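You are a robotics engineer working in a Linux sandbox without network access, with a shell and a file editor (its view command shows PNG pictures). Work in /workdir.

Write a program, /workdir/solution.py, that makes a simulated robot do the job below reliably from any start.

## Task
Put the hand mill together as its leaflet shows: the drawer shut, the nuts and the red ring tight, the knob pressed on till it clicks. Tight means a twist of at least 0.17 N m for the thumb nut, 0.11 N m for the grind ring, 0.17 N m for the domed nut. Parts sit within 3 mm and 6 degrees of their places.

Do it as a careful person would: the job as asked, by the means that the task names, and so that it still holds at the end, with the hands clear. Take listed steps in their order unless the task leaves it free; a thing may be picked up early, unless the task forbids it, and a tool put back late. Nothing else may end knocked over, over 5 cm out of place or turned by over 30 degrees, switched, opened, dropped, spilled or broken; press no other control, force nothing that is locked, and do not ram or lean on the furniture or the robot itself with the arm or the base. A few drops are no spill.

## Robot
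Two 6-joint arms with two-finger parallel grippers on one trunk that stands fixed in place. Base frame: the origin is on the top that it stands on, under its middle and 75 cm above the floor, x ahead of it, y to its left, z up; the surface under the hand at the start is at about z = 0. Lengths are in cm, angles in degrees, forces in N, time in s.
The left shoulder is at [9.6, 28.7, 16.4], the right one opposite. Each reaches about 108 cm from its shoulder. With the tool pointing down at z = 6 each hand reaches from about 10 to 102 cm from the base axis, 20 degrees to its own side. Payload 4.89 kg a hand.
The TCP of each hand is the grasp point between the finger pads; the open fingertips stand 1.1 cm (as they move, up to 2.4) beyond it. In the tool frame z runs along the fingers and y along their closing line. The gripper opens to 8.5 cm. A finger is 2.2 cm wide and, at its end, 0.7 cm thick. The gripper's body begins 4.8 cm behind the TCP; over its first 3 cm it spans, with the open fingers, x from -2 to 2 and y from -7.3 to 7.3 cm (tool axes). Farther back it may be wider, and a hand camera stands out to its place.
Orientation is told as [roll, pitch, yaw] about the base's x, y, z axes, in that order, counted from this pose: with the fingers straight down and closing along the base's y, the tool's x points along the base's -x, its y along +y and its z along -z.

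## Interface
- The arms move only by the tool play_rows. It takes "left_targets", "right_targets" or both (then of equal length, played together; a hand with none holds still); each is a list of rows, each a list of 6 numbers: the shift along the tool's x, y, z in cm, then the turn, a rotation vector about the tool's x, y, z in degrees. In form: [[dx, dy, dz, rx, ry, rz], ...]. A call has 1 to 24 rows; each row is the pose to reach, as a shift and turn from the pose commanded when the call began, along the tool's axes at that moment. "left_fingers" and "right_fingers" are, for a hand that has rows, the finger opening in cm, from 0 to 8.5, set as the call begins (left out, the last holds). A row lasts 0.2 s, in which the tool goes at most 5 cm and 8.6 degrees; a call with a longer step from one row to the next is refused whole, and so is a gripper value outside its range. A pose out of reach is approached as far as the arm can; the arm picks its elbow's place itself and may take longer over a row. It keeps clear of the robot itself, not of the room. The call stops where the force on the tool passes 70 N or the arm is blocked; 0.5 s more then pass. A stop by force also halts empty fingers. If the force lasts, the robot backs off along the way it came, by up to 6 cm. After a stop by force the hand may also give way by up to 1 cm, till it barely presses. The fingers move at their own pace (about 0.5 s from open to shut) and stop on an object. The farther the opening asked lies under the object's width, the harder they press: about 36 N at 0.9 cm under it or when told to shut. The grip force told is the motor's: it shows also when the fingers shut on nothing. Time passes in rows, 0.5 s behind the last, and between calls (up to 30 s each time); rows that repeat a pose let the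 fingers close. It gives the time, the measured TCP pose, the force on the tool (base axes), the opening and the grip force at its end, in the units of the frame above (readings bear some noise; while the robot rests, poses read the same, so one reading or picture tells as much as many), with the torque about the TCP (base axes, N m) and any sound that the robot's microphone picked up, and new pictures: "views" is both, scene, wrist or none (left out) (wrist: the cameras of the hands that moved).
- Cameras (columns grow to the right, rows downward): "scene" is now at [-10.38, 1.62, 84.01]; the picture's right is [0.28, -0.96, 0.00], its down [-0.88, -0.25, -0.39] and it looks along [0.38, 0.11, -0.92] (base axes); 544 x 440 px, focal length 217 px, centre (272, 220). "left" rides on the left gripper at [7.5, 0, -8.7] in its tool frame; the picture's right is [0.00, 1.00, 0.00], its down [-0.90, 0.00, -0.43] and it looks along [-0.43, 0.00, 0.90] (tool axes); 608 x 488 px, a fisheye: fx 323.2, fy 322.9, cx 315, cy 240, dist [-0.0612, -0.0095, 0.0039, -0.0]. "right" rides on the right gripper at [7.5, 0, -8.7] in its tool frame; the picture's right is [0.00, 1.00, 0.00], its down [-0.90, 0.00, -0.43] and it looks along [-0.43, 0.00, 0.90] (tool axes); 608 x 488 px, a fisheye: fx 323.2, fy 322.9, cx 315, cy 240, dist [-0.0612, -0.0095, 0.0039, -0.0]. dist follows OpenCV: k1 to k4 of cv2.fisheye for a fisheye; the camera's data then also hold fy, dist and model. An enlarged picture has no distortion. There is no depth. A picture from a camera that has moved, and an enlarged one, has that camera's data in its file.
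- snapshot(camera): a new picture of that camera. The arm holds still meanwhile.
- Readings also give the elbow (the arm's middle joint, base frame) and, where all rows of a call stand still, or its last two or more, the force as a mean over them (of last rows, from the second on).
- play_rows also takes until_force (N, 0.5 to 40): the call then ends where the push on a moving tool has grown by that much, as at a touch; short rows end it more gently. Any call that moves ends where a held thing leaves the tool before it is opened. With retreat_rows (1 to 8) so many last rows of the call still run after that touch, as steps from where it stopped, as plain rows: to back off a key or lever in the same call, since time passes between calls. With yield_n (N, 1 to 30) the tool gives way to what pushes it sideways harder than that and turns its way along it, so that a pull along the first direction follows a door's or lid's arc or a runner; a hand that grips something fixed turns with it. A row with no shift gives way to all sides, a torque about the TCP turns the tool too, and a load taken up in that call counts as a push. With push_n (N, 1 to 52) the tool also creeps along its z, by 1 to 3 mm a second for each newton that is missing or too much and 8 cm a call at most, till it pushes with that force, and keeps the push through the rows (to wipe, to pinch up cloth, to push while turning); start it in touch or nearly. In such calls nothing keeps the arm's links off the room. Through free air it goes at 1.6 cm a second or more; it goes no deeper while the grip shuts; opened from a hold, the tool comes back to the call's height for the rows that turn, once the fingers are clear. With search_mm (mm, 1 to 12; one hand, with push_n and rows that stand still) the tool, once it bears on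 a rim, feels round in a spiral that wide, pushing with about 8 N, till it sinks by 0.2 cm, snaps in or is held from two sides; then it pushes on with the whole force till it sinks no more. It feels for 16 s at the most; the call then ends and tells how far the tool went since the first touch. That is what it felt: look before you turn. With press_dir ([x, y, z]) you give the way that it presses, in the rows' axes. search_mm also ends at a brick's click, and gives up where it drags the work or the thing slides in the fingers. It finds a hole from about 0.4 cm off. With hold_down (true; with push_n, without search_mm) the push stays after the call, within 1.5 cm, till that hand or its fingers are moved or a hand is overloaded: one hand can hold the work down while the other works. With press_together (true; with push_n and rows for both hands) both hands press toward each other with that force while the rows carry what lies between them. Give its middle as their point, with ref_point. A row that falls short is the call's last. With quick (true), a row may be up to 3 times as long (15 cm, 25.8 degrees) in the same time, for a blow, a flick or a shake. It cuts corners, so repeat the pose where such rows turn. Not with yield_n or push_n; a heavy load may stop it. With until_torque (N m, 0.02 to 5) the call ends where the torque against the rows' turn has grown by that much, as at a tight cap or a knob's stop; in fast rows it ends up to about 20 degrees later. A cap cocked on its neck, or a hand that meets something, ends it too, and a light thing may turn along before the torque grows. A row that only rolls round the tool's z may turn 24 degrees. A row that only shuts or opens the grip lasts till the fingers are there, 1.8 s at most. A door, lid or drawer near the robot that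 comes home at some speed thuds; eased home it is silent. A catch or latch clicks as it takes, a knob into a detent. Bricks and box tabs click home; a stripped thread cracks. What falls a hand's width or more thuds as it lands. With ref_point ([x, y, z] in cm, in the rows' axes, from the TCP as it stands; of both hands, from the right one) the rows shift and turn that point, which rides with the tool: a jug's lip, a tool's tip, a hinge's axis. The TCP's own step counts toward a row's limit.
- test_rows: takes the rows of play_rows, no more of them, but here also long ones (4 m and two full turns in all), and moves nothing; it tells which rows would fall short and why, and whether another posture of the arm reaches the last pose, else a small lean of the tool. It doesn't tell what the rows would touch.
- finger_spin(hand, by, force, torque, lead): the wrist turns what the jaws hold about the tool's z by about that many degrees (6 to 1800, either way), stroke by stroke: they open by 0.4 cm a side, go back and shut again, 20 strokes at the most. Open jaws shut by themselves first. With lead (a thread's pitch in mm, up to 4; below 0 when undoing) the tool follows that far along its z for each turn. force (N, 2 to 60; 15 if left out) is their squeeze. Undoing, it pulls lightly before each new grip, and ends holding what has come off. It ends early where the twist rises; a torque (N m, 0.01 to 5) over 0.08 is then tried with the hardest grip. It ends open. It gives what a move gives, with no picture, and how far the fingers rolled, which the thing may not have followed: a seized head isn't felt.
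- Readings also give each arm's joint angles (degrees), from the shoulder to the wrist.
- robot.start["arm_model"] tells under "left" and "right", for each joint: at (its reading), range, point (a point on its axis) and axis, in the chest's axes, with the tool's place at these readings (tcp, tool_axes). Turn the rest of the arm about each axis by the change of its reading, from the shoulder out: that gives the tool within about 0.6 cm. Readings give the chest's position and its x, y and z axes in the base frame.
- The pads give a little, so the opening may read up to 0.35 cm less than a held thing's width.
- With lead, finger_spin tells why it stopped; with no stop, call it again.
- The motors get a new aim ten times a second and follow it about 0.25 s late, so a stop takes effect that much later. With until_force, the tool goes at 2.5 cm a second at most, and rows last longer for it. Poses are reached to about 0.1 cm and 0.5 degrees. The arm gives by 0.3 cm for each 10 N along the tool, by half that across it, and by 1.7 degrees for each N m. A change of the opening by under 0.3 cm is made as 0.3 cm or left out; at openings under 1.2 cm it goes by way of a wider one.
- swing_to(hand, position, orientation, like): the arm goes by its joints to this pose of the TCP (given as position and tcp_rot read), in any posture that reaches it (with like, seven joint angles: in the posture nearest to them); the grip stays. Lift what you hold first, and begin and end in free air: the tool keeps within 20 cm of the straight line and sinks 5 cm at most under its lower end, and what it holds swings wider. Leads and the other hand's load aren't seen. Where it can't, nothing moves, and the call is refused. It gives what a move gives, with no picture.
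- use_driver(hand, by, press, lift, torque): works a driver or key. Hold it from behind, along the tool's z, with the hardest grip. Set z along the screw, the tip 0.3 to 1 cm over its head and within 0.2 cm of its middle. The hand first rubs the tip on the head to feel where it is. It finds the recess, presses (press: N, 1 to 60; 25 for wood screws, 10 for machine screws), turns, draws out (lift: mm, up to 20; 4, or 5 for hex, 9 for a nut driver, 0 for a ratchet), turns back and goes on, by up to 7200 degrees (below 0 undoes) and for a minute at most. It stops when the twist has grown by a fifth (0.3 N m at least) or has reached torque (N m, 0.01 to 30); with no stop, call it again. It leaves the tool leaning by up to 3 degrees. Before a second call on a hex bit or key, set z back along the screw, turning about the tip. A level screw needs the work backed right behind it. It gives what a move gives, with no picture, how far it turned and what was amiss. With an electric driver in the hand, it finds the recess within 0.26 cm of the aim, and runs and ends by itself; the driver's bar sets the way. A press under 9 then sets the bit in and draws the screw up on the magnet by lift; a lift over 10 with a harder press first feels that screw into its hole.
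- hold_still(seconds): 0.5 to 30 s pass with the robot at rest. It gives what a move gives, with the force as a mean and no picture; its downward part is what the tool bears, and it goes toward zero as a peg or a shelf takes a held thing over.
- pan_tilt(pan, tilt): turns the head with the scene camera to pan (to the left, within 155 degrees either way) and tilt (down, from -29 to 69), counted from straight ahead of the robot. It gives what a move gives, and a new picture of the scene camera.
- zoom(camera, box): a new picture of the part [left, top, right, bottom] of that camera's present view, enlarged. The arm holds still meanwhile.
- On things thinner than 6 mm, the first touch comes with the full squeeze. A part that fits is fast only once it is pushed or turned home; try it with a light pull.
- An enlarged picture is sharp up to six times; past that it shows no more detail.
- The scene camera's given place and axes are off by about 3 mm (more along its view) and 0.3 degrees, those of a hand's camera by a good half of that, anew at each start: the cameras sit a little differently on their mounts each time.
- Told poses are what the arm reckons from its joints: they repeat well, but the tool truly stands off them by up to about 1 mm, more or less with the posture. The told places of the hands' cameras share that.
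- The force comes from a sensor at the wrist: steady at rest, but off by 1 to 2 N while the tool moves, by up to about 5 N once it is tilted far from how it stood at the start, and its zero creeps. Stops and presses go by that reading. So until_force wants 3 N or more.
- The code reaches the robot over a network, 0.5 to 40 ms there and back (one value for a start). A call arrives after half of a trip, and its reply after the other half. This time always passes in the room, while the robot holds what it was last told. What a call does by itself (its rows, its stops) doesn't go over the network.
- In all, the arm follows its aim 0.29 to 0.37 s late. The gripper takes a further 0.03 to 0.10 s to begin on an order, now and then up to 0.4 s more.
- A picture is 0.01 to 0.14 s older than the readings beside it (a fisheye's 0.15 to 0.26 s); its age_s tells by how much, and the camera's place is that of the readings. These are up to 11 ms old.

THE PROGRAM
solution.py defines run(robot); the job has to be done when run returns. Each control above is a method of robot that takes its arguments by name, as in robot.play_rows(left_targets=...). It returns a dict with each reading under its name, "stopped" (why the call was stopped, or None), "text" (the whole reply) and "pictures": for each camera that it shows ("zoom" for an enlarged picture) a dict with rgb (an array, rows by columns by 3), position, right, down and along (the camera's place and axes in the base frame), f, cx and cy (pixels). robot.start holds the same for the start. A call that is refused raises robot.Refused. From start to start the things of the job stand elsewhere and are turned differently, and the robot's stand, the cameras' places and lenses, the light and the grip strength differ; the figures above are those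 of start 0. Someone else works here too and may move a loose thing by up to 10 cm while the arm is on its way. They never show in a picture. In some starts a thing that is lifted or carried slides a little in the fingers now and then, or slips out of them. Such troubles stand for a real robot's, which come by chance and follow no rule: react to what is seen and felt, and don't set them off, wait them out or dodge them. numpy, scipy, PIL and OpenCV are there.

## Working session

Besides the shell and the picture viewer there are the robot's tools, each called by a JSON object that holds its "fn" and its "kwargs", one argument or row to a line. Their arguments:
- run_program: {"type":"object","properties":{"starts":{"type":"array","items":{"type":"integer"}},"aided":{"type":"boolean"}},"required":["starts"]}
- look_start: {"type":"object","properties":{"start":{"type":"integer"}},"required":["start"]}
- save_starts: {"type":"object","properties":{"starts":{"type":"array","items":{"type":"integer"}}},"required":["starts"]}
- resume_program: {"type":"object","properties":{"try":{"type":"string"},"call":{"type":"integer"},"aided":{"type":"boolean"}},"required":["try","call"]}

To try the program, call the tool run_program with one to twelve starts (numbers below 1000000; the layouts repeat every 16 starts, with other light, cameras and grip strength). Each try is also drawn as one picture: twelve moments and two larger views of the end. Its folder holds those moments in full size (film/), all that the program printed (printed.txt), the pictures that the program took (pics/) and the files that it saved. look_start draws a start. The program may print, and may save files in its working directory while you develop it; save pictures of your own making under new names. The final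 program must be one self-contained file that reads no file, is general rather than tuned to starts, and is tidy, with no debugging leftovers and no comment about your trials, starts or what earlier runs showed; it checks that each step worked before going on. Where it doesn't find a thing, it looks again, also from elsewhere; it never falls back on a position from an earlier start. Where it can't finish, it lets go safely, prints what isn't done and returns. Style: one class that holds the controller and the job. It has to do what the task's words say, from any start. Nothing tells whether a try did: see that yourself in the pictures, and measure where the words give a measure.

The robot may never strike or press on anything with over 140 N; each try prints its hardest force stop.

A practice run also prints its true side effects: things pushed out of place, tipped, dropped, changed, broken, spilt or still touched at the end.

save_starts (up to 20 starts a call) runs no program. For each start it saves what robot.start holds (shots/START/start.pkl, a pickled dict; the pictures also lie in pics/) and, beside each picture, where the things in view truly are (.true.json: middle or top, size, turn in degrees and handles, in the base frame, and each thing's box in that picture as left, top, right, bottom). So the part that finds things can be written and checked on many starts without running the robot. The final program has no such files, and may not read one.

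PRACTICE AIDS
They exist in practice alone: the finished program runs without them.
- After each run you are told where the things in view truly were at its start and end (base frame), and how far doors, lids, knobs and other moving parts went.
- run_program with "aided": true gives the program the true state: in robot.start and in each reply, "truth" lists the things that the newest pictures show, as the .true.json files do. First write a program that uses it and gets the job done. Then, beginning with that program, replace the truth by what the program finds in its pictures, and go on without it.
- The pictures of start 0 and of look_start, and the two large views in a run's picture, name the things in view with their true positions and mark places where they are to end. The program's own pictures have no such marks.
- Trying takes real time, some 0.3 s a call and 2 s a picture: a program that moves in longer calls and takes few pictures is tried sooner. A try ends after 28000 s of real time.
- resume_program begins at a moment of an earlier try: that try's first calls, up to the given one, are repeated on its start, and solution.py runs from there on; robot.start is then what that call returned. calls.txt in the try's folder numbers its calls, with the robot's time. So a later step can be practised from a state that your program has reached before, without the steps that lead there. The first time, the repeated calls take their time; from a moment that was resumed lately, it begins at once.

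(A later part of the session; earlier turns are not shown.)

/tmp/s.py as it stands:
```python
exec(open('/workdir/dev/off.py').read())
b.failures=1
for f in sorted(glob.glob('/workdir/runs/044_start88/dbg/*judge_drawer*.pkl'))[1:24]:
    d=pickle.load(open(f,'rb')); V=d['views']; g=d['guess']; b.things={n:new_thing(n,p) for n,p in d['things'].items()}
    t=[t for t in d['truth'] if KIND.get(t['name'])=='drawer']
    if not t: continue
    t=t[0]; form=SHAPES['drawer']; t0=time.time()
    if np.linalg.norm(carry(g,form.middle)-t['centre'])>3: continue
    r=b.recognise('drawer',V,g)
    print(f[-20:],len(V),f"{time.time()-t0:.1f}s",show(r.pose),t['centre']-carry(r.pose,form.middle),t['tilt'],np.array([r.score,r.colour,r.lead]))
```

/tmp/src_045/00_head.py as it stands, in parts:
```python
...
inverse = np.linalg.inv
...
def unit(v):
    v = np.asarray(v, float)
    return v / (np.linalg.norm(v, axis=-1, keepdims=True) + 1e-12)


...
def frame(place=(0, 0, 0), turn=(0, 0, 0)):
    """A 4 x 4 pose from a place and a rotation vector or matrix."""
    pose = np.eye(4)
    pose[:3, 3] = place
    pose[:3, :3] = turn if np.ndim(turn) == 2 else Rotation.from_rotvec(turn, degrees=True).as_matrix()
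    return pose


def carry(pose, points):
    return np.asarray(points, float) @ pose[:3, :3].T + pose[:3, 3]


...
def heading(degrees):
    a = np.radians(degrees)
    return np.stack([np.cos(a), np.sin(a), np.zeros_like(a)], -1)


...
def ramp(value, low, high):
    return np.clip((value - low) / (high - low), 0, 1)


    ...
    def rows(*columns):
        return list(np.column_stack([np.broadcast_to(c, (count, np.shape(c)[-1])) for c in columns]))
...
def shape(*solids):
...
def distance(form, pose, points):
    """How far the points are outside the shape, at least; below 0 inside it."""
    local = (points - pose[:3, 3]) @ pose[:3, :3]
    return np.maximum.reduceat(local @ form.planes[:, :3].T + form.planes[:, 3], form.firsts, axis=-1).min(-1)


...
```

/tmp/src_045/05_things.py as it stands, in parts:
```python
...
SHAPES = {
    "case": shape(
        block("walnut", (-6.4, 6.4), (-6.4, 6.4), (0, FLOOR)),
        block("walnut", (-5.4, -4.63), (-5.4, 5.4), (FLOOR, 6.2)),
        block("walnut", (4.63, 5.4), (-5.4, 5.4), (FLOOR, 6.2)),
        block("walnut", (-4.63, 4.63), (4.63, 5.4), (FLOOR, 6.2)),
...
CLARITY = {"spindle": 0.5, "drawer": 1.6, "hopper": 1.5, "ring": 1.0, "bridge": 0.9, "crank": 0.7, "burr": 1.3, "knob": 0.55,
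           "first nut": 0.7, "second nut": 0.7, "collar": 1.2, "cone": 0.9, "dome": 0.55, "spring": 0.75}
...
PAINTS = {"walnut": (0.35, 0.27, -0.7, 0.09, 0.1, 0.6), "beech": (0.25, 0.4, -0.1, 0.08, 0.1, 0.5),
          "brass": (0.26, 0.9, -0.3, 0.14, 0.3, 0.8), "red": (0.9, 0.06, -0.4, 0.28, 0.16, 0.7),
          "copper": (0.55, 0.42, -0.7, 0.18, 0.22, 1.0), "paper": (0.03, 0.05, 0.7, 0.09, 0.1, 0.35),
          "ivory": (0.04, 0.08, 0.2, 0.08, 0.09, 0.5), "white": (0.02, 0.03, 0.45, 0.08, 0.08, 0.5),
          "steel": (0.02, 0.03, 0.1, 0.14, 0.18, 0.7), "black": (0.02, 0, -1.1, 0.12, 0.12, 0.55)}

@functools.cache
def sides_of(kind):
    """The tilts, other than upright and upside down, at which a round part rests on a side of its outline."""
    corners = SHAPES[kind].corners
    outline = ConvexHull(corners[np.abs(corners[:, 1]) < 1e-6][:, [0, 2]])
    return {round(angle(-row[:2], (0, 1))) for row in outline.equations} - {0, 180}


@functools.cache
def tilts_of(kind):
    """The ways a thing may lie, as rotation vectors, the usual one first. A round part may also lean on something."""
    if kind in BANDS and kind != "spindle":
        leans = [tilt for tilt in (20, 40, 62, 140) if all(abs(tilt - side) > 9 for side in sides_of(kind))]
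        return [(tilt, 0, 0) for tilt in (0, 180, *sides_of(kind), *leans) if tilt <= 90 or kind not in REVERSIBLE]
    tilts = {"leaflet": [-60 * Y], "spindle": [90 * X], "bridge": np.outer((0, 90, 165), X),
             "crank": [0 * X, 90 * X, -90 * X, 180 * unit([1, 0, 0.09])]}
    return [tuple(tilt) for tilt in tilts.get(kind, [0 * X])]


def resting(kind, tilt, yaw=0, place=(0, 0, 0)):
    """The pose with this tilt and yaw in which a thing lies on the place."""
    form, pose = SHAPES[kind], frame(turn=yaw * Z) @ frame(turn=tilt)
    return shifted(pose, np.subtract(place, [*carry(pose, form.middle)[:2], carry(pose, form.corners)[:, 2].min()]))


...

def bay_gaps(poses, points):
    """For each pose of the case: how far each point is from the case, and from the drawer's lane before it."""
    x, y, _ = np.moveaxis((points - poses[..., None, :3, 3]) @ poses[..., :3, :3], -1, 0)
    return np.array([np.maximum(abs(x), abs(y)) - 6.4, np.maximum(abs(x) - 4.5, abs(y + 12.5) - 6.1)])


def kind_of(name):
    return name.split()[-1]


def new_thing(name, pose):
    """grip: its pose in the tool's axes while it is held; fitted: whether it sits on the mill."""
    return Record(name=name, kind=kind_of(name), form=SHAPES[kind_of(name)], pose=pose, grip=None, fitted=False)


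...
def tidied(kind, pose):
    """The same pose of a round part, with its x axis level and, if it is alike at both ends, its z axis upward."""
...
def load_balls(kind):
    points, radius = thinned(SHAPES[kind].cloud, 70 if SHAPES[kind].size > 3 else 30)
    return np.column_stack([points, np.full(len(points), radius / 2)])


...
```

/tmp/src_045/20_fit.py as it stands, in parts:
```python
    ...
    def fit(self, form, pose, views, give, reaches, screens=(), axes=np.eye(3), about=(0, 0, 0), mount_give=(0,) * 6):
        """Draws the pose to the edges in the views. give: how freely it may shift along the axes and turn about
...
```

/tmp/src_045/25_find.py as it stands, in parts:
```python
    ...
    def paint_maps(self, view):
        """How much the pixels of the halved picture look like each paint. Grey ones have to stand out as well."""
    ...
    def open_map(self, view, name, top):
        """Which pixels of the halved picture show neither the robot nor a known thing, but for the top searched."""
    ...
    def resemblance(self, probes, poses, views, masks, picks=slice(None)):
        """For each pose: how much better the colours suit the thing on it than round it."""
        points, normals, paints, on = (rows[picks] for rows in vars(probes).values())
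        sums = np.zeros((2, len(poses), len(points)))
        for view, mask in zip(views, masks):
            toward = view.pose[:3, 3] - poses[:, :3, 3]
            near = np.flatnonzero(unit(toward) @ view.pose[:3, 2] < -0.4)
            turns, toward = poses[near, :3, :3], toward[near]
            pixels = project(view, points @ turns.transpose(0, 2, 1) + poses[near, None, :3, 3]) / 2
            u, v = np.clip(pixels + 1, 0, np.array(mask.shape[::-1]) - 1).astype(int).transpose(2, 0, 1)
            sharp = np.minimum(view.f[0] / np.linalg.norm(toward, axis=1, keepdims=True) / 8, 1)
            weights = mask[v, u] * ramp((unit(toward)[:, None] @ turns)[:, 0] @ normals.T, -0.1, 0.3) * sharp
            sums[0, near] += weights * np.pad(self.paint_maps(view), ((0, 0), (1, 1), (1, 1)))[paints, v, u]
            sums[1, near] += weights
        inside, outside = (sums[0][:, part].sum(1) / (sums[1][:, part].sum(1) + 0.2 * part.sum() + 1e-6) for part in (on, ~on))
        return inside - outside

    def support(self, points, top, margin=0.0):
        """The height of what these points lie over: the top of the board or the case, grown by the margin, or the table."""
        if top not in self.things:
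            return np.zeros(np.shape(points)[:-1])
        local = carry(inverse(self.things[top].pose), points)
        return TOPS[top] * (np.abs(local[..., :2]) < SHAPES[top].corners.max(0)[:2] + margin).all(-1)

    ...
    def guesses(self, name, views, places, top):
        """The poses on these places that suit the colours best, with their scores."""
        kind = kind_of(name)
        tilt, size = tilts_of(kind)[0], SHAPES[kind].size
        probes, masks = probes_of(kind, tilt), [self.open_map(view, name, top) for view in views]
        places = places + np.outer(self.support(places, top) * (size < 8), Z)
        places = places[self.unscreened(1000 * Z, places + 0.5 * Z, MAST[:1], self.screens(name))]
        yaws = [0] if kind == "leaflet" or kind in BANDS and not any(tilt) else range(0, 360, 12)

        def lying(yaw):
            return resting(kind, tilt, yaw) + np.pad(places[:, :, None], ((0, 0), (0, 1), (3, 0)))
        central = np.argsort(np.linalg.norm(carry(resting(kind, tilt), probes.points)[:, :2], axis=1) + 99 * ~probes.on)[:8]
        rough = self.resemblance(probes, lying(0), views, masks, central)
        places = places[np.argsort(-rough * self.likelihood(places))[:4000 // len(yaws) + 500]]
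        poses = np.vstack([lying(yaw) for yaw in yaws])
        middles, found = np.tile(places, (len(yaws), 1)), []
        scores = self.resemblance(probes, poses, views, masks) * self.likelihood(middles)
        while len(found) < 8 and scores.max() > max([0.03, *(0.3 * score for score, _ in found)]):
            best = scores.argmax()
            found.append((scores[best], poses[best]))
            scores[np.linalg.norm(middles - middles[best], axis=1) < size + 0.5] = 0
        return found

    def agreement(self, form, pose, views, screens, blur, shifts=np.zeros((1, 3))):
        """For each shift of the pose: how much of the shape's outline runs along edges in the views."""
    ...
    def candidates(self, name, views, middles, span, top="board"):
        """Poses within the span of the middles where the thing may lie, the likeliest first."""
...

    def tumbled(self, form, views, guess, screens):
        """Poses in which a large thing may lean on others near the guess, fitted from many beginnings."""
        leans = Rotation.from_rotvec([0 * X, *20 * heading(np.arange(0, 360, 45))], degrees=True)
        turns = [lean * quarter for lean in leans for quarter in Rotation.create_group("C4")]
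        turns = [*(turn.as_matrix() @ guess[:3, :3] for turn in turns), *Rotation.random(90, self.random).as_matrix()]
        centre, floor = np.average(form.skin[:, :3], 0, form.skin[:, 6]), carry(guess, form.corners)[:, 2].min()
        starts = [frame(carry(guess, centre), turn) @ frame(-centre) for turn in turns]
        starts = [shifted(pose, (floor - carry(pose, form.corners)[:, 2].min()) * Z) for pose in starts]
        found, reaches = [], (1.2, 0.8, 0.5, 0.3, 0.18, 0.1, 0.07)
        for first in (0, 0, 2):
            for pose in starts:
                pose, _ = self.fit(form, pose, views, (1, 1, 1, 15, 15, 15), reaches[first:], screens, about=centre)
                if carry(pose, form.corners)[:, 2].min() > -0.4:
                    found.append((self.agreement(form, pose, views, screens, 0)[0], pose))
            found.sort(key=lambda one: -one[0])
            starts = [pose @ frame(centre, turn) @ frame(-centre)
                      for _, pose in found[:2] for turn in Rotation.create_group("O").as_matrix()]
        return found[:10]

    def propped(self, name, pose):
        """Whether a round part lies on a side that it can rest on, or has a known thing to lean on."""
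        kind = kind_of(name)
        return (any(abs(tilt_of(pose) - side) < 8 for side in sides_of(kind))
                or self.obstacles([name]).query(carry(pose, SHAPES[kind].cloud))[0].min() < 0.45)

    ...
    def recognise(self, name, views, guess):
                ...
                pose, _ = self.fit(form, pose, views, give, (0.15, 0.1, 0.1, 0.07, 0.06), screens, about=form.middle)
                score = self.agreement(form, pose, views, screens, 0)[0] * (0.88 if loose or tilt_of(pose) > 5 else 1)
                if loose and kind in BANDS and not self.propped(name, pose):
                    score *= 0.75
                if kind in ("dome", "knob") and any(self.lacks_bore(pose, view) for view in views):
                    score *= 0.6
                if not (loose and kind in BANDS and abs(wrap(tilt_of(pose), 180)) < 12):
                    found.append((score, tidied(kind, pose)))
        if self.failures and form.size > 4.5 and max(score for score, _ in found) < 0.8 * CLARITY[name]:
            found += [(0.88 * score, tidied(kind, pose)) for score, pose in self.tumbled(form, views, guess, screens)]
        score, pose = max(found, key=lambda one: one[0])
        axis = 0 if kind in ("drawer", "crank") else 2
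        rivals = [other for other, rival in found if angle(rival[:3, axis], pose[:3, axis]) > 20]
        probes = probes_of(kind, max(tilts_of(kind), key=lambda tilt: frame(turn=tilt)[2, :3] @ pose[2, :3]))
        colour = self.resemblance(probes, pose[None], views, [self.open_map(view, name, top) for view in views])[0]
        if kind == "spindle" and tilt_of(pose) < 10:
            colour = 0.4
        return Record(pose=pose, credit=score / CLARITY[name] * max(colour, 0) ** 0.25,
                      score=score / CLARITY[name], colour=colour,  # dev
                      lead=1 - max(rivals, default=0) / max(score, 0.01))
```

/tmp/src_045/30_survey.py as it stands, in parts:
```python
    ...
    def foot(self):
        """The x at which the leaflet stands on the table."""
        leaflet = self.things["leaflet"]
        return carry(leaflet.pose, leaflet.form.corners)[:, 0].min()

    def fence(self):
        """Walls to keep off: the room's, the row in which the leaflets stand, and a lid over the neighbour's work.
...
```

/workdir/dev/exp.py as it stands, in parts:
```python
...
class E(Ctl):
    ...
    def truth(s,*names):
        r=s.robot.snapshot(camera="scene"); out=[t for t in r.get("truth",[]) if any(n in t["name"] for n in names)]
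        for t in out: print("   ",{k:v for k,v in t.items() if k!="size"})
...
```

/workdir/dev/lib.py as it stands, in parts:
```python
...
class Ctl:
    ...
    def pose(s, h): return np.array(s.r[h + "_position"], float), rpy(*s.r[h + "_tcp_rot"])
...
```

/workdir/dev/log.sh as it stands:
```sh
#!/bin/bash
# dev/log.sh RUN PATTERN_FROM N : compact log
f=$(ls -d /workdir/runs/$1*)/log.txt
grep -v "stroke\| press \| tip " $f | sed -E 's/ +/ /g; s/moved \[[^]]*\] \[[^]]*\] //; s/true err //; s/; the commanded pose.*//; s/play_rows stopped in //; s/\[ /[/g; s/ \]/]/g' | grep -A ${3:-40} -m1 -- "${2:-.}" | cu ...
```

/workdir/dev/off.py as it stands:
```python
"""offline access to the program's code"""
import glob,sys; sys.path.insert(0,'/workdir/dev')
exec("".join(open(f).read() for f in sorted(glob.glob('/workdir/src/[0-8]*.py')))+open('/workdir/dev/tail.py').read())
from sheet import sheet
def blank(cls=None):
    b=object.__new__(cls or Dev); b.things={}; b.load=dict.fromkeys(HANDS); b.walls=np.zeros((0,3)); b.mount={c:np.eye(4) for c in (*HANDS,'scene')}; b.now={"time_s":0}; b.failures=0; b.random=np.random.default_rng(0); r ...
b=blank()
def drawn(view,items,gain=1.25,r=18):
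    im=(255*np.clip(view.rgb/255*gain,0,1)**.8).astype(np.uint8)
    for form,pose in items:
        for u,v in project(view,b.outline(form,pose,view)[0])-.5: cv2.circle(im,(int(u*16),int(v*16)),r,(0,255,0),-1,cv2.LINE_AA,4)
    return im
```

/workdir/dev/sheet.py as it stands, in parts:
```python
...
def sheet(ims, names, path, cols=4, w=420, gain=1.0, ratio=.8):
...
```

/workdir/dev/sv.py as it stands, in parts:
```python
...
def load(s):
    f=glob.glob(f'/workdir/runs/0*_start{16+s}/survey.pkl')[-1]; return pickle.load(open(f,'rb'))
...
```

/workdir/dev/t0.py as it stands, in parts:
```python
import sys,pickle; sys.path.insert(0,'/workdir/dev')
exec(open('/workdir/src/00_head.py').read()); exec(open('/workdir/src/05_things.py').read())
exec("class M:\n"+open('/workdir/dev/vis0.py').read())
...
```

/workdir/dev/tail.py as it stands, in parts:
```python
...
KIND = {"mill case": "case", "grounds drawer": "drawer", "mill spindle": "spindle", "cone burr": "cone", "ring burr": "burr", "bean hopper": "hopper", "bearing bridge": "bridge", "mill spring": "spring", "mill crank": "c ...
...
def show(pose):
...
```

```bash
cd /workdir && for s in 96 97 103 109; do echo == $s; dev/log.sh 045_start$s "DROP spindle" 40 200 | sed '/STEP 6/,$d' | grep -E "shift|plan|in hand|lowered|felt|trying|last look" | sed -E 's/ F \[.*//; s/^#[0-9]+ //' | cut -c1-135; done
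```

```text
== 96
trying again: the right hand did not arrive: dropped on purpose
954s/2088 plan spindle right lean -60 cost 1.375 [27.55 12.80 9.95 y-38.8 t148.0] [29.85 8.95 15.39 y-164.4 t120.0]
987s/2096 last look spindle [35.30 6.46 8.02 y-128.8 t92.0] share 0.51 | [0.08 0.03 0.01] yaw -133 tilt 92
994s/2101 in hand spindle [35.28 6.40 14.45 y-42.5 t91.4] share 0.58 | [0.1 -0.01 0.01] yaw -133 tilt 92
1002s/2109 in hand spindle [31.99 9.61 8.38 y15.6 t0.2] share 0.72 | [0.02 0.01 0.02] yaw 171 tilt 0
1009s/2113 lowered spindle -0.02 [29.78, 8.96, 15.43] [0.2, -59.9, 15.5]
== 97
trying again: the right hand did not arrive: dropped on purpose
475s/716 lowered spindle 1.72 [38.66, -14.97, 12.63] [0.0, 0.1, -32.8]
477s/717 lowered spindle 1.72 [38.68, -15.01, 12.63] [0.0, 0.2, -32.8]
479s/718 lowered spindle 1.72 [38.68, -15.0, 12.63] [0.0, 0.1, -32.8]
555s/1083 plan spindle left lean 60 cost 1.25 [33.55 -12.34 4.13 y145.4 t148.2] [34.82 12.96 13.15 y154.0 t120.0]
594s/1095 last look spindle [39.91 -16.81 2.24 y-124.6 t91.8] share 0.63 | [0.06 -0.02 -0.04] yaw -123 tilt 92
601s/1100 in hand spindle [39.90 -16.84 8.66 y154.2 t91.5] share 0.58 | [-0.03 0.01 0.] yaw -124 tilt 91
609s/1107 in hand spindle [30.22 15.18 8.46 y-25.8 t0.3] share 0.69 | [-0.04 0.05 0.04] yaw -148 tilt 0
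615s/1111 lowered spindle 0.02 [34.74, 12.88, 13.12] [-0.5, 59.8, -26.4]
== 103
trying again: the right hand did not arrive: dropped on purpose
807s/1364 plan spindle right lean -60 cost 1.125 [43.30 20.90 2.76 y-147.7 t149.1] [25.84 22.38 12.48 y-118.1 t120.0]
836s/1374 last look spindle [37.26 17.17 0.81 y122.3 t90.9] share 0.28 | [-0.07 0.01 -0.12] yaw -57 tilt 92
843s/1379 in hand spindle [37.23 17.24 7.36 y-139.7 t91.6] share 0.68 | [0.07 -0.07 -0.08] yaw -58 tilt 92
850s/1387 in hand spindle [26.76 24.26 8.42 y61.7 t0.6] share 0.66 | [0.11 -0.01 -0.12] yaw -19 tilt 1
857s/1391 lowered spindle 0.01 [25.73, 22.52, 12.46] [0.0, -61.0, 62.2]
== 109
trying again: the right hand did not arrive: dropped on purpose
759s/1486 plan spindle left lean 60 cost 1.1 [50.51 5.89 2.81 y75.1 t148.5] [37.62 8.90 15.88 y117.7 t120.0]
788s/1495 last look spindle [47.69 -4.01 1.09 y165.1 t91.5] share 0.23 | [-0.24 -0.17 -0.32] yaw 163 tilt 92
trying again: the spindle is not where it was
972s/2073 plan spindle right lean -60 cost 1.525 [50.23 5.56 3.07 y-106.8 t149.5] [34.34 10.14 15.48 y-167.3 t120.0]
999s/2082 last look spindle [47.43 -4.16 0.75 y163.2 t90.5] share 0.49 | [-0.18 0.04 -0.09] yaw 163 tilt 92
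1007s/2086 in hand spindle [47.46 -4.23 7.26 y-131.6 t90.3] share 0.62 | [-0.11 0.1 -0.03] yaw 162 tilt 92
1015s/2094 in hand spindle [36.83 10.68 8.50 y12.9 t0.2] share 0.60 | [-0.01 0.03 0.1] yaw 132 tilt 2
1022s/2098 lowered spindle -0.10 [34.5, 10.09, 15.49] [0.1, -59.7, 12.6]
```

```bash
cd /workdir && cat dev/rec.py dev/two.sh; cat > dev/cand.py <<'E'
"""rank of the true place among the candidates, from the first tiles of each run"""
exec(open('/workdir/dev/off.py').read())
b.say=lambda *a:None
part=int(sys.argv[1])
for d in sorted(glob.glob('/workdir/runs/04[45]_start*'))[part::2]:
    s=int(d.split('start')[1]); D=pickle.load(open(sorted(glob.glob(d+'/dbg/*tiles.pkl'))[0],'rb')); V=D['views']
    b.things={n:new_thing(n,p) for n,p in D['things'].items()}; b.right_edge=np.inf; b.fence()
    T=[t for t in json.load(open(f'/workdir/dev/truth/{s%16}.json')) if t['name'] in KIND]
    corner=np.array([b.foot(),b.things['board'].pose[1,3]]); M=corner+[(-37.5,-9),(-8.5,-9),(-8.5,22.5),(-8.5,54),(-37.5,54),(-37.5,22.5)]
    final=pickle.load(open(d+'/state_2.pkl','rb'))['things']; out=[]; t0=time.time()
    for name in CLARITY:
        k=kind_of(name)
        if name!='spindle':
            C=b.candidates(name,V,M,(18.5,20))
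            good=[np.array(t['centre']) for t in T if KIND[t['name']]==k]
            r=[i for i,p in enumerate(C) if min(np.linalg.norm((carry(p,SHAPES[k].middle)-g)[:2]) for g in good)<1.3]
            if not r or r[0]: out.append(f"{name}:{r[0] if r else 'none'}")
        if name in final: b.things[name]=new_thing(name,final[name].pose); b.fence()
    print(d[-11:],f"{time.time()-t0:.0f}s",*out,flush=True)
E
time dev/two.sh dev/cand.py 2>&1 | tail -30 | tee /tmp/cand_before.txt
```

```text
"""dev/two.sh dev/rec.py [kinds] : recognition over all saved close views"""
exec(open('/workdir/dev/sv.py').read())
def cases():
    rng=np.random.default_rng(1)
    for s in CLOSE:
        d=load_close(s); T=true_things(d)
        for n,V in d['close'].items():
            n={'nut1':'first nut','nut2':'second nut'}.get(n,n)
            if n not in('spindle','case'): yield f"L{s}",n,V,shifted(turned(T[n].pose,rng.normal(0,2)*Z,T[n].centre),rng.normal(0,.4,3)*[1,1,0]),{**leaflets(d),**T},T[n].centre,T[n].tilt
    for f in sorted(glob.glob('/workdir/runs/0*/dbg/*judge*.pkl')):
        if int(f.split('/')[3][:3])<FROM: continue
        d=pickle.load(open(f,'rb'))
        if not d.get('truth') or d['name'] not in CLARITY: continue
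        k=kind_of(d['name']); g=mid(k,d['guess'])
        T=sorted([t for t in d['truth'] if KIND.get(t['name'])==k],key=lambda t:np.linalg.norm(t['centre']-g))
        ok=T and np.linalg.norm((T[0]['centre']-g)[:2])<2.2
        yield f.split('/')[3][:3]+'.'+f.split('/')[3][9:]+'.'+f.split('/')[5][:3],d['name'],d['views'],d['guess'],{n:new_thing(n,p) for n,p in d['things'].items() if kind_of(n) in SHAPES},np.array(T[0]['centre']) if ok else None,T[0]['tilt'] if ok else None
BLUR=float(os.environ.get('BLUR',.04)); TOP=int(os.environ.get('TOP',3)); REACH=eval(os.environ.get('REACH','(0.15, 0.1, 0.1, 0.07, 0.06)'))
FROM=int(os.environ.get('FROM',0)); b.say=lambda *a:None
if __name__=='__main__':
  rows={}; t0=time.time(); count=0
  for i,(tag,n,V,g,things,c,tilt) in enumerate(x for x in cases() if not sys.argv[2:] or kind_of(x[1]) in sys.argv[2:]):
    if i%2!=int(sys.argv[1]) or c is None and i%6>1: continue
    b.things=things; k=kind_of(n); f=b.recognise(n,V,g); count+=1; t=tilt_of(f.pose)
    if c is None: rows.setdefault(k+' junk',[]).append(f"{f.score:.2f}/{f.colour:.2f}"); continue
    if k in REVERSIBLE: tilt=min(tilt,180-tilt)
    bad=abs(t-tilt)>6 or np.linalg.norm((mid(k,f.pose)-c)[:2])>.35
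    if bad or f.score<.7 or f.lead<.12 or f.colour<.12: print('BAD' if bad else 'weak',tag,n,f"tilt {t:.0f}/{tilt} score {f.score:.2f} lead {f.lead:.2f} col {f.colour:.2f}",mid(k,f.pose)-c)
    rows.setdefault(k,[]).append((f.score,f.lead))
  for k,r in rows.items(): print(k,*(r if 'junk' in k else [len(r),'score',np.percentile(np.array(r)[:,0],[0,50]),'lead',np.percentile(np.array(r)[:,1],[0,50])]))
  print(f"{(time.time()-t0)/count:.1f}s each")
#!/bin/bash
export OMP_NUM_THREADS=1 OPENBLAS_NUM_THREADS=1; cd /workdir; f=$1; shift; python $f 0 "$@" > /tmp/o0 2>&1 & python $f 1 "$@" > /tmp/o1 2>&1; wait; cat /tmp/o0 /tmp/o1
044_start82 10s
044_start84 10s
044_start87 9s
044_start89 10s dome:1
044_start91 9s drawer:none
044_start94 9s drawer:none
45_start100 9s
45_start102 10s drawer:none
45_start105 10s
45_start109 10s drawer:none
045_start96 10s
045_start98 10s spring:none
044_start83 10s
044_start85 10s crank:2 dome:4
044_start88 10s drawer:none
044_start90 9s
044_start92 9s hopper:none
044_start95 9s drawer:none
45_start101 10s dome:2
45_start103 10s spring:1
45_start106 9s
45_start111 10s drawer:none
045_start97 10s
045_start99 9s
real	1m57.268s
user	3m31.844s
sys	0m15.593s
```

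```bash
cd /workdir && sed -i 's/<1.3\]/<(2.4 if k in("drawer","hopper") else 1.3)]/' dev/cand.py && dev/two.sh dev/cand.py 2>&1 | grep ":" > /tmp/cand_before.txt; cat /tmp/cand_before.txt; python - <<'E'
import sys
sys.path.insert(0,'/workdir/dev'); from ed import *
cut('src/05_things.py','@functools.cache\ndef probes_of','def bay_gaps','''@functools.cache
def probes_of(kind):
    """Where to test colours: points of the skin with their normals and paints, then points just outside the thing."""
    form, random = SHAPES[kind], np.random.default_rng(0)
    points, normals = form.skin[:, :3], form.skin[:, 3:6]
    weights = form.skin[:, 6] * (distance(form, np.eye(4), points + 0.05 * normals) > 0)
    for paint in set(form.paints):
        weights[form.paints == paint] /= weights[form.paints == paint].sum() ** 0.3
    picks = random.choice(len(points), 90, p=weights / weights.sum())
    ways, away = unit(random.normal(size=(9000, 3))), min(0.9 + 0.06 * form.size, 1.5)
    halo = random.choice(form.cloud, len(ways)) + away * ways
    outer = np.flatnonzero(cKDTree(form.cloud).query(halo)[0] > 0.93 * away)
    outer = outer[cKDTree(ways[outer]).query(unit(random.normal(size=(80, 3))))[1]]
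    paints = [list(PAINTS).index(paint) for paint in [*form.paints[picks], *form.paints[[0] * len(outer)]]]
    return Record(points=np.vstack([points[picks], halo[outer]]), normals=np.vstack([normals[picks], ways[outer]]),
                  paints=np.array(paints), on=np.arange(len(paints)) < len(picks))


''')
sub('src/25_find.py','''            weights = mask[v, u] * ramp((unit(toward)[:, None] @ turns)[:, 0] @ normals.T, -0.1, 0.3) * sharp
''','''            facing = (unit(toward)[:, None] @ turns)[:, 0] @ normals.T
            weights = mask[v, u] * ramp(np.where(on, facing, 0.55 - np.abs(facing)), -0.1, 0.3) * sharp
''')
sub('src/25_find.py','probes, masks = probes_of(kind, tilt),','probes, masks = probes_of(kind),')
sub('src/25_find.py','''        central = np.argsort(np.linalg.norm(carry(resting(kind, tilt), probes.points)[:, :2], axis=1) + 99 * ~probes.on)[:8]
''','''        upward = probes.on & (probes.normals @ frame(turn=tilt)[2, :3] > -0.7)
        central = np.argsort(np.linalg.norm(carry(resting(kind, tilt), probes.points)[:, :2], axis=1) + 99 * ~upward)[:8]
''')
sub('src/25_find.py','''        probes = probes_of(kind, max(tilts_of(kind), key=lambda tilt: frame(turn=tilt)[2, :3] @ pose[2, :3]))
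        colour = self.resemblance(probes, pose''','''        colour = self.resemblance(probes_of(kind), pose''')
E
echo; dev/two.sh dev/cand.py 2>&1 | grep ":\|Error"
```

```text
044_start89 11s dome:1
045_start98 10s spring:none
044_start85 10s crank:2 dome:4
044_start92 10s hopper:none
45_start101 10s dome:2
45_start103 11s spring:1

044_start82 15s crank:none
044_start87 14s drawer:none
044_start89 14s dome:1
045_start96 12s spring:none
045_start98 14s crank:none spring:2
044_start85 13s dome:1
044_start88 14s dome:1
044_start90 13s cone:1
45_start101 12s drawer:none dome:1
45_start103 13s spring:1
45_start111 13s spring:none
```

```bash
cd /workdir && cp /tmp/src_045/05_things.py /tmp/src_045/25_find.py src/ && python - <<'E'
import sys
sys.path.insert(0,'/workdir/dev'); from ed import *
cut('src/05_things.py','@functools.cache\ndef probes_of','def bay_gaps','''@functools.cache
def probes_of(kind, tilt=None):
    """Where to test colours: points of the skin with their normals and paints, then points just round the thing.
    Without a tilt they serve for any way that it may lie."""
    form, pose, random = SHAPES[kind], resting(kind, tilt or 0 * Z), np.random.default_rng(0)
    points, normals = carry(pose, form.skin[:, :3]), form.skin[:, 3:6] @ pose[:3, :3].T
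    weights = form.skin[:, 6] * (distance(form, pose, points + 0.05 * normals) > 0)
    weights *= normals[:, 2] > (-0.7 if tilt else -2)
    for paint in set(form.paints):
        weights[form.paints == paint] /= weights[form.paints == paint].sum() ** 0.3 + 1e-9
    picks = random.choice(len(points), 70, p=weights / weights.sum())
    cloud, away, axes = carry(pose, form.cloud), min(0.9 + 0.06 * form.size, 1.5), slice(2 if tilt else 3)
    halo = random.choice(cloud, 4000)
    ways = heading(random.uniform(0, 360, 4000)) if tilt else unit(random.normal(size=(4000, 3)))
    outer = np.argsort(-cKDTree(cloud[:, axes]).query((halo + away * ways)[:, axes])[0])[:40 if tilt else 60]
    halo, ways = (halo + away * ways)[outer], np.tile(Z, (len(outer), 1)) if tilt else ways[outer]
    paints = [list(PAINTS).index(paint) for paint in [*form.paints[picks], *form.paints[[0] * len(halo)]]]
    return Record(points=carry(inverse(pose), np.vstack([points[picks], halo])),
                  normals=np.vstack([normals[picks], ways]) @ pose[:3, :3],
                  paints=np.array(paints), on=np.arange(len(paints)) < len(picks))


''')
cut('src/25_find.py','    def tumbled(','    def propped(','''    def tumbled(self, name, views, middle, span):
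        """Poses of any tilt in which a part may lean on others, within the span of the middle, with their scores.
        They are drawn at random, bred by their colours, and then fitted to the edges."""
        form, probes, screens = SHAPES[kind_of(name)], probes_of(kind_of(name)), self.screens(name)
        masks, centre = [self.open_map(view, name, "case") for view in views], np.average(form.skin[:, :3], 0, form.skin[:, 6])

        def scored(places, turns):
            poses = np.tile(np.eye(4), (len(places), 1, 1))
            poses[:, :3, :3], poses[:, :3, 3] = turns.as_matrix(), places - turns.apply(centre)
            lowest = (poses[:, 2, :3] @ load_balls(kind_of(name))[:, :3].T).min(1) + poses[:, 2, 3]
            return poses, self.resemblance(probes, poses, views, masks) + np.minimum(lowest, 0) / 10
        places, turns = middle + self.random.uniform(-1, 1, (20000, 3)) * span, Rotation.random(20000, self.random)
        best = np.argsort(-scored(places, turns)[1])[:80]
        for scatter in np.geomspace(1, 0.15, 9):
            parents = np.repeat(best, 24)
            steps = self.random.normal(0, scatter, (len(parents), 6)) * (np.arange(len(parents)) % 24 > 0)[:, None]
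            places, turns = places[parents] + 1.3 * steps[:, :3], Rotation.from_rotvec(0.5 * steps[:, 3:]) * turns[parents]
            poses, scores = scored(places, turns)
            best = scores.reshape(-1, 24).argmax(1) + np.arange(0, len(parents), 24)
        starts, found = poses[best[np.argsort(-scores[best])[:50]]], []
        reaches = np.geomspace(min(form.size / 5, 1), 0.07, 6)
        for _ in range(3):
            for pose in starts:
                pose, _ = self.fit(form, pose, views, (1, 1, 1, 15, 15, 15), reaches, screens, about=centre)
                if carry(pose, form.corners)[:, 2].min() > -0.4:
                    found.append((self.agreement(form, pose, views, screens, 0)[0], pose))
            found.sort(key=lambda one: -one[0])
            starts = [pose @ frame(centre, turn) @ frame(-centre)
                      for _, pose in found[:2] for turn in Rotation.create_group("O").as_matrix()]
        return found[:10]

''')
E
cat > dev/tum.py <<'E'
"""tumbled() on the wide views after drops"""
exec(open('/workdir/dev/off.py').read())
b.say=lambda *a:None; b.failures=1
CASES=[('044_start88','drawer'),('045_start101','drawer'),('045_start99','drawer'),('045_start102','hopper'),('045_start105','bridge'),('045_start106','spindle')]
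for run,name in CASES[int(sys.argv[1])::2]:
    fs=sorted(glob.glob(f'/workdir/runs/{run}/dbg/*.pkl')); V=[]; truth=None; n=0
    for f in fs:
        if 'tiles' in f or f.endswith('judge_'+name+'.pkl'):
            d=pickle.load(open(f,'rb'))
            if 'tiles' in f and len(d['views'])==1 and name not in d['things'] and len(V)<4: V+=d['views']; things=d['things']
            if V and 'judge' in f:
                t=[t for t in d['truth'] if KIND.get(t['name'])==name]
                if t: truth=t[0]; n+=1
            if len(V)>=2 and n>3: break
    b.things={n:new_thing(n,p) for n,p in things.items()}; form=SHAPES[name]
    for k in range(3):
        t0=time.time(); F=b.tumbled(name,V[:3],np.array([*truth['centre'][:2],7])+b.random.normal(0,3,3)*[1,1,0],np.array([14,14,7]))
        s,p=F[0]
        print(run,name,len(V),f"{time.time()-t0:.0f}s {s/CLARITY[name]:.2f}",show(p),np.array(truth['centre'])-carry(p,form.middle),truth['tilt'],flush=True)
E
dev/two.sh dev/tum.py | tail -20
```

```text
044_start88 drawer 2 9s 0.32 [36.08 27.87 3.37 y22.6 t36.5] [ 0.11 -0.17 -1.59] 17
044_start88 drawer 2 8s 0.19 [36.46 27.70 4.16 y19.3 t42.6] [-0.07  0.04 -2.26] 17
044_start88 drawer 2 8s 0.46 [36.08 27.21 1.93 y119.1 t7.3] [-0.75 -1.67 -0.76] 17
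045_start99 drawer 2 9s 0.72 [38.07 19.21 10.44 y153.5 t46.2] [ 0.   -0.1  -0.05] 46
045_start99 drawer 2 9s 0.72 [38.07 19.21 10.44 y153.5 t46.2] [ 0.   -0.1  -0.05] 46
045_start99 drawer 2 9s 0.72 [38.07 19.21 10.44 y153.5 t46.2] [ 0.   -0.1  -0.05] 46
045_start105 bridge 2 7s 0.69 [34.46 16.40 8.37 y100.2 t89.4] [0.06 0.14 0.02] 90
045_start105 bridge 2 5s 0.20 [42.30 3.45 14.52 y-125.5 t49.1] [-7.58 13.24 -6.71] 90
045_start105 bridge 2 6s 0.69 [34.46 16.40 8.37 y100.2 t89.4] [0.06 0.14 0.02] 90
045_start101 drawer 2 7s 0.08 [11.02 3.44 16.99 y103.2 t147.1] [  9.11   4.78 -10.51] 90
045_start101 drawer 2 7s 0.19 [16.05 4.65 13.78 y163.3 t135.5] [ 3.82  4.41 -7.26] 90
045_start101 drawer 2 7s 0.05 [16.77 10.72 14.93 y174.3 t164.7] [ 2.19 -1.54 -7.86] 90
045_start102 hopper 2 6s 0.61 [39.36 17.77 4.96 y-56.4 t107.7] [ 0.   -0.06 -0.02] 107
045_start102 hopper 2 6s 0.61 [39.36 17.78 4.96 y-41.3 t107.7] [ 0.01 -0.07 -0.02] 107
045_start102 hopper 2 6s 0.61 [39.35 17.78 4.96 y-42.1 t107.7] [ 0.01 -0.07 -0.02] 107
045_start106 spindle 2 8s 0.45 [46.72 -0.41 0.76 y-172.2 t92.5] [0.03 0.11 0.12] 92
045_start106 spindle 2 8s 0.55 [55.19 -8.22 0.66 y-146.0 t81.1] [-8.24  8.01 -1.05] 92
045_start106 spindle 2 7s 0.54 [55.21 -8.25 0.55 y174.5 t80.8] [-8.26  8.04 -0.97] 92
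```

```bash
cd /workdir && cat > /tmp/p.py <<'E'
exec(open('/workdir/dev/off.py').read())
ims=[];tags=[]
for run,name in [('044_start88','drawer'),('045_start101','drawer')]:
    V=[]
    for f in sorted(glob.glob(f'/workdir/runs/{run}/dbg/*tiles.pkl')):
        d=pickle.load(open(f,'rb'))
        if len(d['views'])==1 and name not in d['things'] and len(V)<2: V+=d['views']; things=d['things']
    b.things={n:new_thing(n,p) for n,p in things.items()}
    for v in V:
        m=b.paint_maps(v)[1].astype(np.float32); k=b.open_map(v,name,'case')[1:-1,1:-1]
        ims+= [v.rgb, cv2.resize((np.dstack([m,m,np.maximum(m,.4*(1-k))])*255).astype(np.uint8),v.rgb.shape[1::-1])]; tags+=[run,str(v.grey)]
sheet(ims,tags,'/workdir/pics/a.png',cols=4,w=340,ratio=1)
E
python /tmp/p.py
```

```text
(no output)
```

View /workdir/pics/a.png

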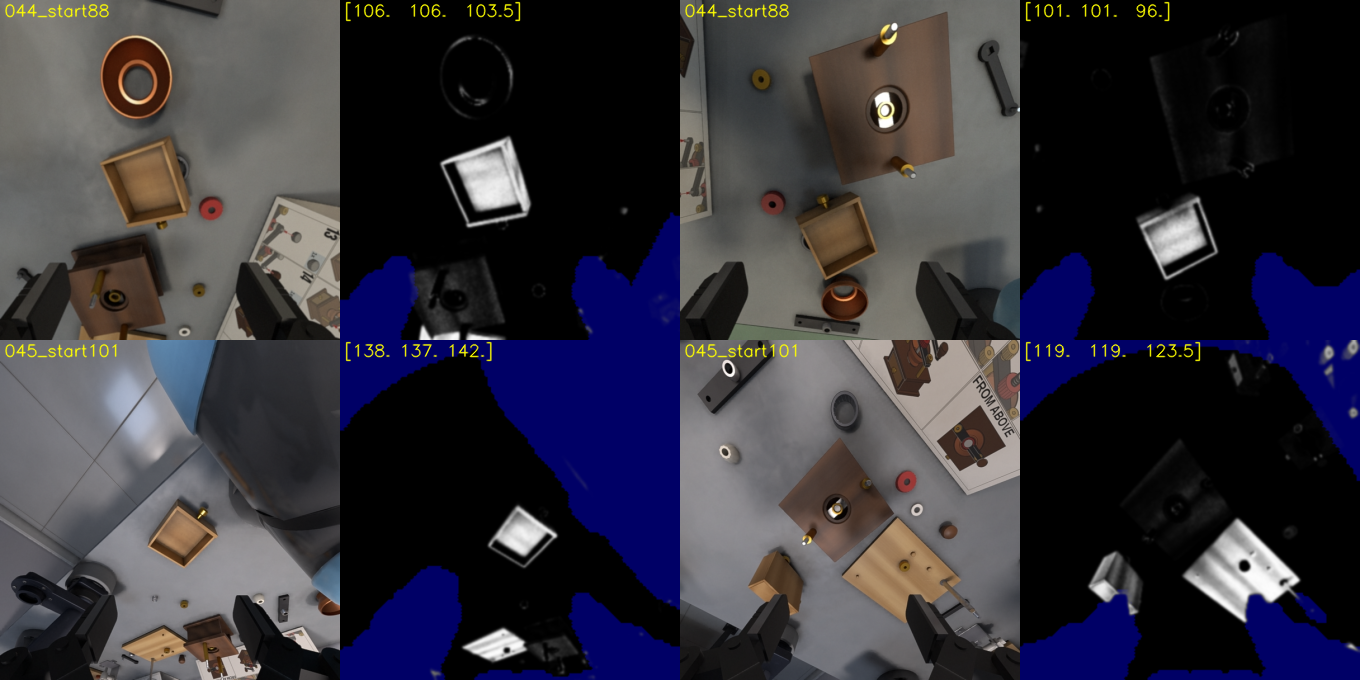

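```bash
cd /workdir && python - <<'E'
import sys
sys.path.insert(0,'/workdir/dev'); from ed import *
cut('src/25_find.py','        starts, found = poses[best[np','    def propped(','''        starts, found = poses[best[np.argsort(-scores[best])[:50]]], []
        reach = min(form.size / 6, 1.2)
        for stage in range(5):
            for pose in starts:
                pose, _ = self.fit(form, pose, views, (1, 1, 1, 15, 15, 15), np.geomspace(reach, 0.07, 6), screens, about=centre)
                if carry(pose, form.corners)[:, 2].min() > -0.4:
                    found.append((self.agreement(form, pose, views, screens, 0)[0], pose))
            found.sort(key=lambda one: -one[0])
            changes = ([frame(centre, turn) for turn in Rotation.create_group("O").as_matrix()] if stage % 2 else
                       [frame(centre + 0.6 * reach * step[:3], 12 * step[3:]) for step in self.random.normal(size=(20, 6))])
            starts = [pose @ change @ frame(-centre) for _, pose in found[:2] for change in changes]
        return found[:10]

''')
sub('src/25_find.py','''        if self.failures and form.size > 4.5 and max(score for score, _ in found) < 0.8 * CLARITY[name]:
            found += [(0.88 * score, tidied(kind, pose)) for score, pose in self.tumbled(form, views, guess, screens)]''',
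'''        if self.failures and form.size > 3 and max(score for score, _ in found) < 0.8 * CLARITY[name]:
            found += [(0.88 * score, tidied(kind, pose))
                      for score, pose in self.tumbled(name, views, carry(guess, form.middle), form.size / 2)]''')
sub('dev/tum.py',"len(V)<4: V+=","len(V)<4 and int(os.path.basename(f)[:3])>(90 if '101' in run else 0): V+=")
E
ls runs/045_start101/dbg/*tiles.pkl | head -5; dev/two.sh dev/tum.py | tail -20; python /tmp/s.py | tail -9
```

```text
runs/045_start101/dbg/029_tiles.pkl
runs/045_start101/dbg/086_tiles.pkl
runs/045_start101/dbg/094_tiles.pkl
runs/045_start101/dbg/107_tiles.pkl
runs/045_start101/dbg/129_tiles.pkl
044_start88 drawer 2 12s 0.99 [35.94 27.22 1.49 y30.2 t17.8] [ 0.   -0.06 -0.19] 17
044_start88 drawer 2 12s 0.99 [35.94 27.22 1.49 y30.2 t17.8] [ 0.01 -0.06 -0.19] 17
044_start88 drawer 2 11s 0.99 [35.94 27.22 1.49 y30.2 t17.8] [ 0.   -0.06 -0.19] 17
045_start99 drawer 2 14s 0.72 [38.07 19.21 10.44 y153.5 t46.2] [ 0.   -0.1  -0.05] 46
045_start99 drawer 2 15s 0.72 [38.07 19.21 10.44 y153.5 t46.2] [ 0.   -0.1  -0.05] 46
045_start99 drawer 2 15s 0.72 [38.08 19.22 10.43 y153.6 t46.2] [ 0.   -0.1  -0.04] 46
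045_start105 bridge 2 7s 0.34 [42.52 9.05 14.21 y107.9 t49.1] [-7.8   7.64 -6.4 ] 90
045_start105 bridge 2 8s 0.32 [35.40 19.51 6.45 y91.3 t87.3] [ 0.9  -2.8   1.91] 90
045_start105 bridge 2 9s 0.69 [34.46 16.41 8.37 y100.2 t89.4] [0.06 0.14 0.02] 90
045_start101 drawer 2 9s 0.07 [14.35 7.12 13.58 y144.6 t107.5] [ 5.34  2.73 -8.46] 90
045_start101 drawer 2 11s 0.40 [17.36 9.66 5.56 y66.0 t90.2] [-0.3   0.13 -0.05] 90
045_start101 drawer 2 10s 0.09 [15.14 11.29 4.79 y-32.0 t29.5] [ 4.55 -2.22 -0.89] 90
045_start102 hopper 2 9s 0.61 [39.36 17.78 4.96 y-41.8 t107.7] [ 0.01 -0.07 -0.02] 107
045_start102 hopper 2 8s 0.61 [39.36 17.78 4.94 y-48.4 t107.6] [ 0.01 -0.07 -0.  ] 107
045_start102 hopper 2 9s 0.61 [39.36 17.77 4.95 y123.6 t107.7] [ 0.01 -0.06 -0.02] 107
045_start106 spindle 2 11s 0.54 [55.19 -8.23 0.63 y7.6 t81.4] [-8.26  8.   -0.98] 92
045_start106 spindle 2 10s 0.55 [55.21 -8.23 0.57 y-121.0 t78.9] [-8.2   8.06 -1.2 ] 92
045_start106 spindle 2 11s 0.57 [47.03 -0.33 0.77 y-8.2 t85.8] [-0.3   0.05 -0.63] 92
087_judge_drawer.pkl 2 12.0s [35.93 27.18 1.38 y30.3 t17.6] [ 0.   -0.02 -0.08] 17 [0.92 0.29 0.55]
094_judge_drawer.pkl 2 13.0s [35.91 27.26 1.39 y30.1 t17.3] [ 0.02 -0.1  -0.09] 17 [0.92 0.12 0.58]
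101_judge_drawer.pkl 2 13.2s [35.97 27.21 1.30 y30.3 t17.4] [-0.03 -0.05 -0.01] 17 [0.97 0.29 0.58]
114_judge_drawer.pkl 2 12.8s [35.97 27.17 1.36 y30.3 t17.3] [-0.04 -0.01 -0.06] 17 [0.93 0.31 0.52]
127_judge_drawer.pkl 2 13.1s [35.94 27.18 1.36 y30.2 t17.4] [-0.01 -0.02 -0.06] 17 [0.91 0.34 0.53]
134_judge_drawer.pkl 2 13.2s [35.96 27.19 1.40 y30.4 t17.5] [-0.03 -0.03 -0.1 ] 17 [0.92 0.3  0.53]
141_judge_drawer.pkl 2 12.7s [35.89 27.25 1.40 y30.2 t17.3] [ 0.04 -0.09 -0.1 ] 17 [0.91 0.23 0.75]
154_judge_drawer.pkl 2 12.1s [35.95 27.18 1.38 y30.4 t17.5] [-0.02 -0.02 -0.08] 17 [0.92 0.35 0.47]
156_judge_drawer.pkl 3 18.6s [35.96 27.18 1.36 y30.4 t17.4] [-0.02 -0.02 -0.06] 17 [0.87 0.32 0.61]
```

```bash
cd /workdir && python - <<'E'
import sys
sys.path.insert(0,'/workdir/dev'); from ed import *
sub('src/25_find.py','''            return poses, self.resemblance(probes, poses, views, masks) + np.minimum(lowest, 0) / 10
''','''            astray = np.abs(lowest - np.clip(lowest, 0, 2 + 1.5 * self.support(places, "case", form.size)))
            return poses, self.resemblance(probes, poses, views, masks) - astray / 10
''')
sub('src/25_find.py','''        best = np.argsort(-scored(places, turns)[1])[:80]
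''','''        best = np.argsort(-scored(places, turns)[1])
        best = best[np.sort(np.unique((places[best] / np.max(span) * 5).round(), axis=0, return_index=True)[1])[:100]]
''')
sub('src/25_find.py',"np.argsort(-scores[best])[:50]","np.argsort(-scores[best])[:70]")
E
dev/two.sh dev/tum.py | grep -v "_start88\|_start99\|102"; cat > dev/tum2.py <<'E'
"""tumbled() on close views: true and junk"""
exec(open('/workdir/dev/off.py').read())
b.say=lambda *a:None; b.failures=1
CASES=[('044_start88','drawer'),('045_start101','drawer'),('045_start99','drawer'),('045_start102','hopper'),('045_start105','bridge'),('045_start106','spindle')]
for run,name in CASES[int(sys.argv[1])::2]:
    form=SHAPES[name]; rows={True:[],False:[]}
    for f in sorted(glob.glob(f'/workdir/runs/{run}/dbg/*judge_{name}.pkl'))[1:]:
        d=pickle.load(open(f,'rb')); t=[t for t in d['truth'] if KIND.get(t['name'])==name]
        near=bool(t) and np.linalg.norm((carry(d['guess'],form.middle)-t[0]['centre'])[:2])<4
        if len(rows[near])>=(4 if near else 6): continue
        b.things={n:new_thing(n,p) for n,p in d['things'].items()}; V=d['views']
        F=b.tumbled(name,V,np.array(t[0]['centre'])+b.random.normal(0,1,3) if near else carry(d['guess'],form.middle),form.size/2)
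        if not F: continue
        s,p=F[0]; share=b.fit(form,p,V,(.01,)*6,(.07,),b.screens(name))[1]
        col=b.resemblance(probes_of(name),p[None],V,[b.open_map(v,name,'case') for v in V])[0]
        ok=near and np.linalg.norm(carry(p,form.middle)-t[0]['centre'])<.6
        rows[near].append(f"{'*' if ok else ''}{s/CLARITY[name]:.2f}/{share:.2f}/{col:.2f}")
    print(run,name,'near',*rows[True],'junk',*rows[False],flush=True)
E
dev/two.sh dev/tum2.py | tail
```

```text
045_start105 bridge 2 10s 0.39 [33.81 15.54 10.03 y99.7 t95.2] [ 0.71  1.01 -1.55] 90
045_start105 bridge 2 8s 0.34 [32.75 18.63 2.99 y-3.1 t107.8] [ 2.7  -1.07  5.69] 90
045_start105 bridge 2 10s 0.69 [34.46 16.40 8.37 y100.2 t89.4] [0.06 0.14 0.02] 90
045_start101 drawer 2 11s 0.38 [20.45 8.27 5.51 y-113.5 t89.6] [ 0.04 -0.07 -0.01] 90
045_start101 drawer 2 10s 0.10 [15.16 11.27 4.88 y-32.0 t29.0] [ 4.52 -2.2  -1.  ] 90
045_start101 drawer 2 11s 0.38 [20.45 8.27 5.50 y-113.5 t89.6] [ 0.04 -0.07 -0.01] 90
045_start106 spindle 2 11s 0.56 [46.98 -1.54 1.00 y176.4 t92.8] [-0.36  1.25 -0.09] 92
045_start106 spindle 2 10s 0.54 [55.21 -8.24 0.57 y6.6 t80.6] [-8.25  8.03 -1.02] 92
045_start106 spindle 2 12s 0.57 [46.98 -1.88 0.58 y11.9 t91.7] [-0.35  1.59  0.21] 92
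044_start88 drawer near *1.05/0.68/0.22 *1.05/0.78/0.13 *1.10/0.79/0.19 *1.06/0.71/0.21 junk 0.21/0.34/0.07 0.25/0.33/0.02 0.10/0.26/0.09 0.10/0.31/0.07 0.10/0.14/0.16 0.15/0.25/-0.01
045_start99 drawer near 0.24/0.37/0.01 *0.73/0.67/0.22 0.12/0.28/0.15 *0.75/0.70/0.21 junk 0.00/0.10/0.01 0.16/0.72/0.01 0.14/0.46/0.05 0.06/0.23/0.00 0.17/0.32/-0.01 0.18/0.52/0.00
045_start105 bridge near *1.18/0.88/0.47 *0.50/0.85/0.17 0.35/0.56/0.19 *0.53/0.78/0.27 junk 0.53/0.42/0.09 0.37/0.30/0.22 0.44/0.24/0.18 0.19/0.34/0.11 0.44/0.33/0.18 0.13/0.22/0.01
045_start101 drawer near 0.21/0.33/0.20 *0.52/0.76/0.12 *0.50/0.73/0.18 *0.59/0.65/0.13 junk 0.10/0.29/0.18 0.13/0.30/0.08 0.21/0.29/0.15 0.15/0.19/0.08 0.17/0.36/0.24 0.20/0.31/0.12
045_start102 hopper near *0.47/0.53/0.33 0.14/0.14/0.23 *0.54/0.57/0.29 *0.75/0.62/0.32 junk 0.12/0.11/0.09 0.11/0.14/0.04 0.13/0.34/0.08 0.17/0.25/0.03 0.12/0.25/-0.02 0.23/0.17/0.02
045_start106 spindle near *0.72/0.70/0.38 *0.75/0.70/0.31 *0.61/0.63/0.27 *0.68/0.67/0.29 junk 0.26/0.44/0.01 0.14/0.28/0.01 0.43/0.33/0.25 0.37/0.21/0.09 0.45/0.59/0.35 0.29/0.61/-0.01
```

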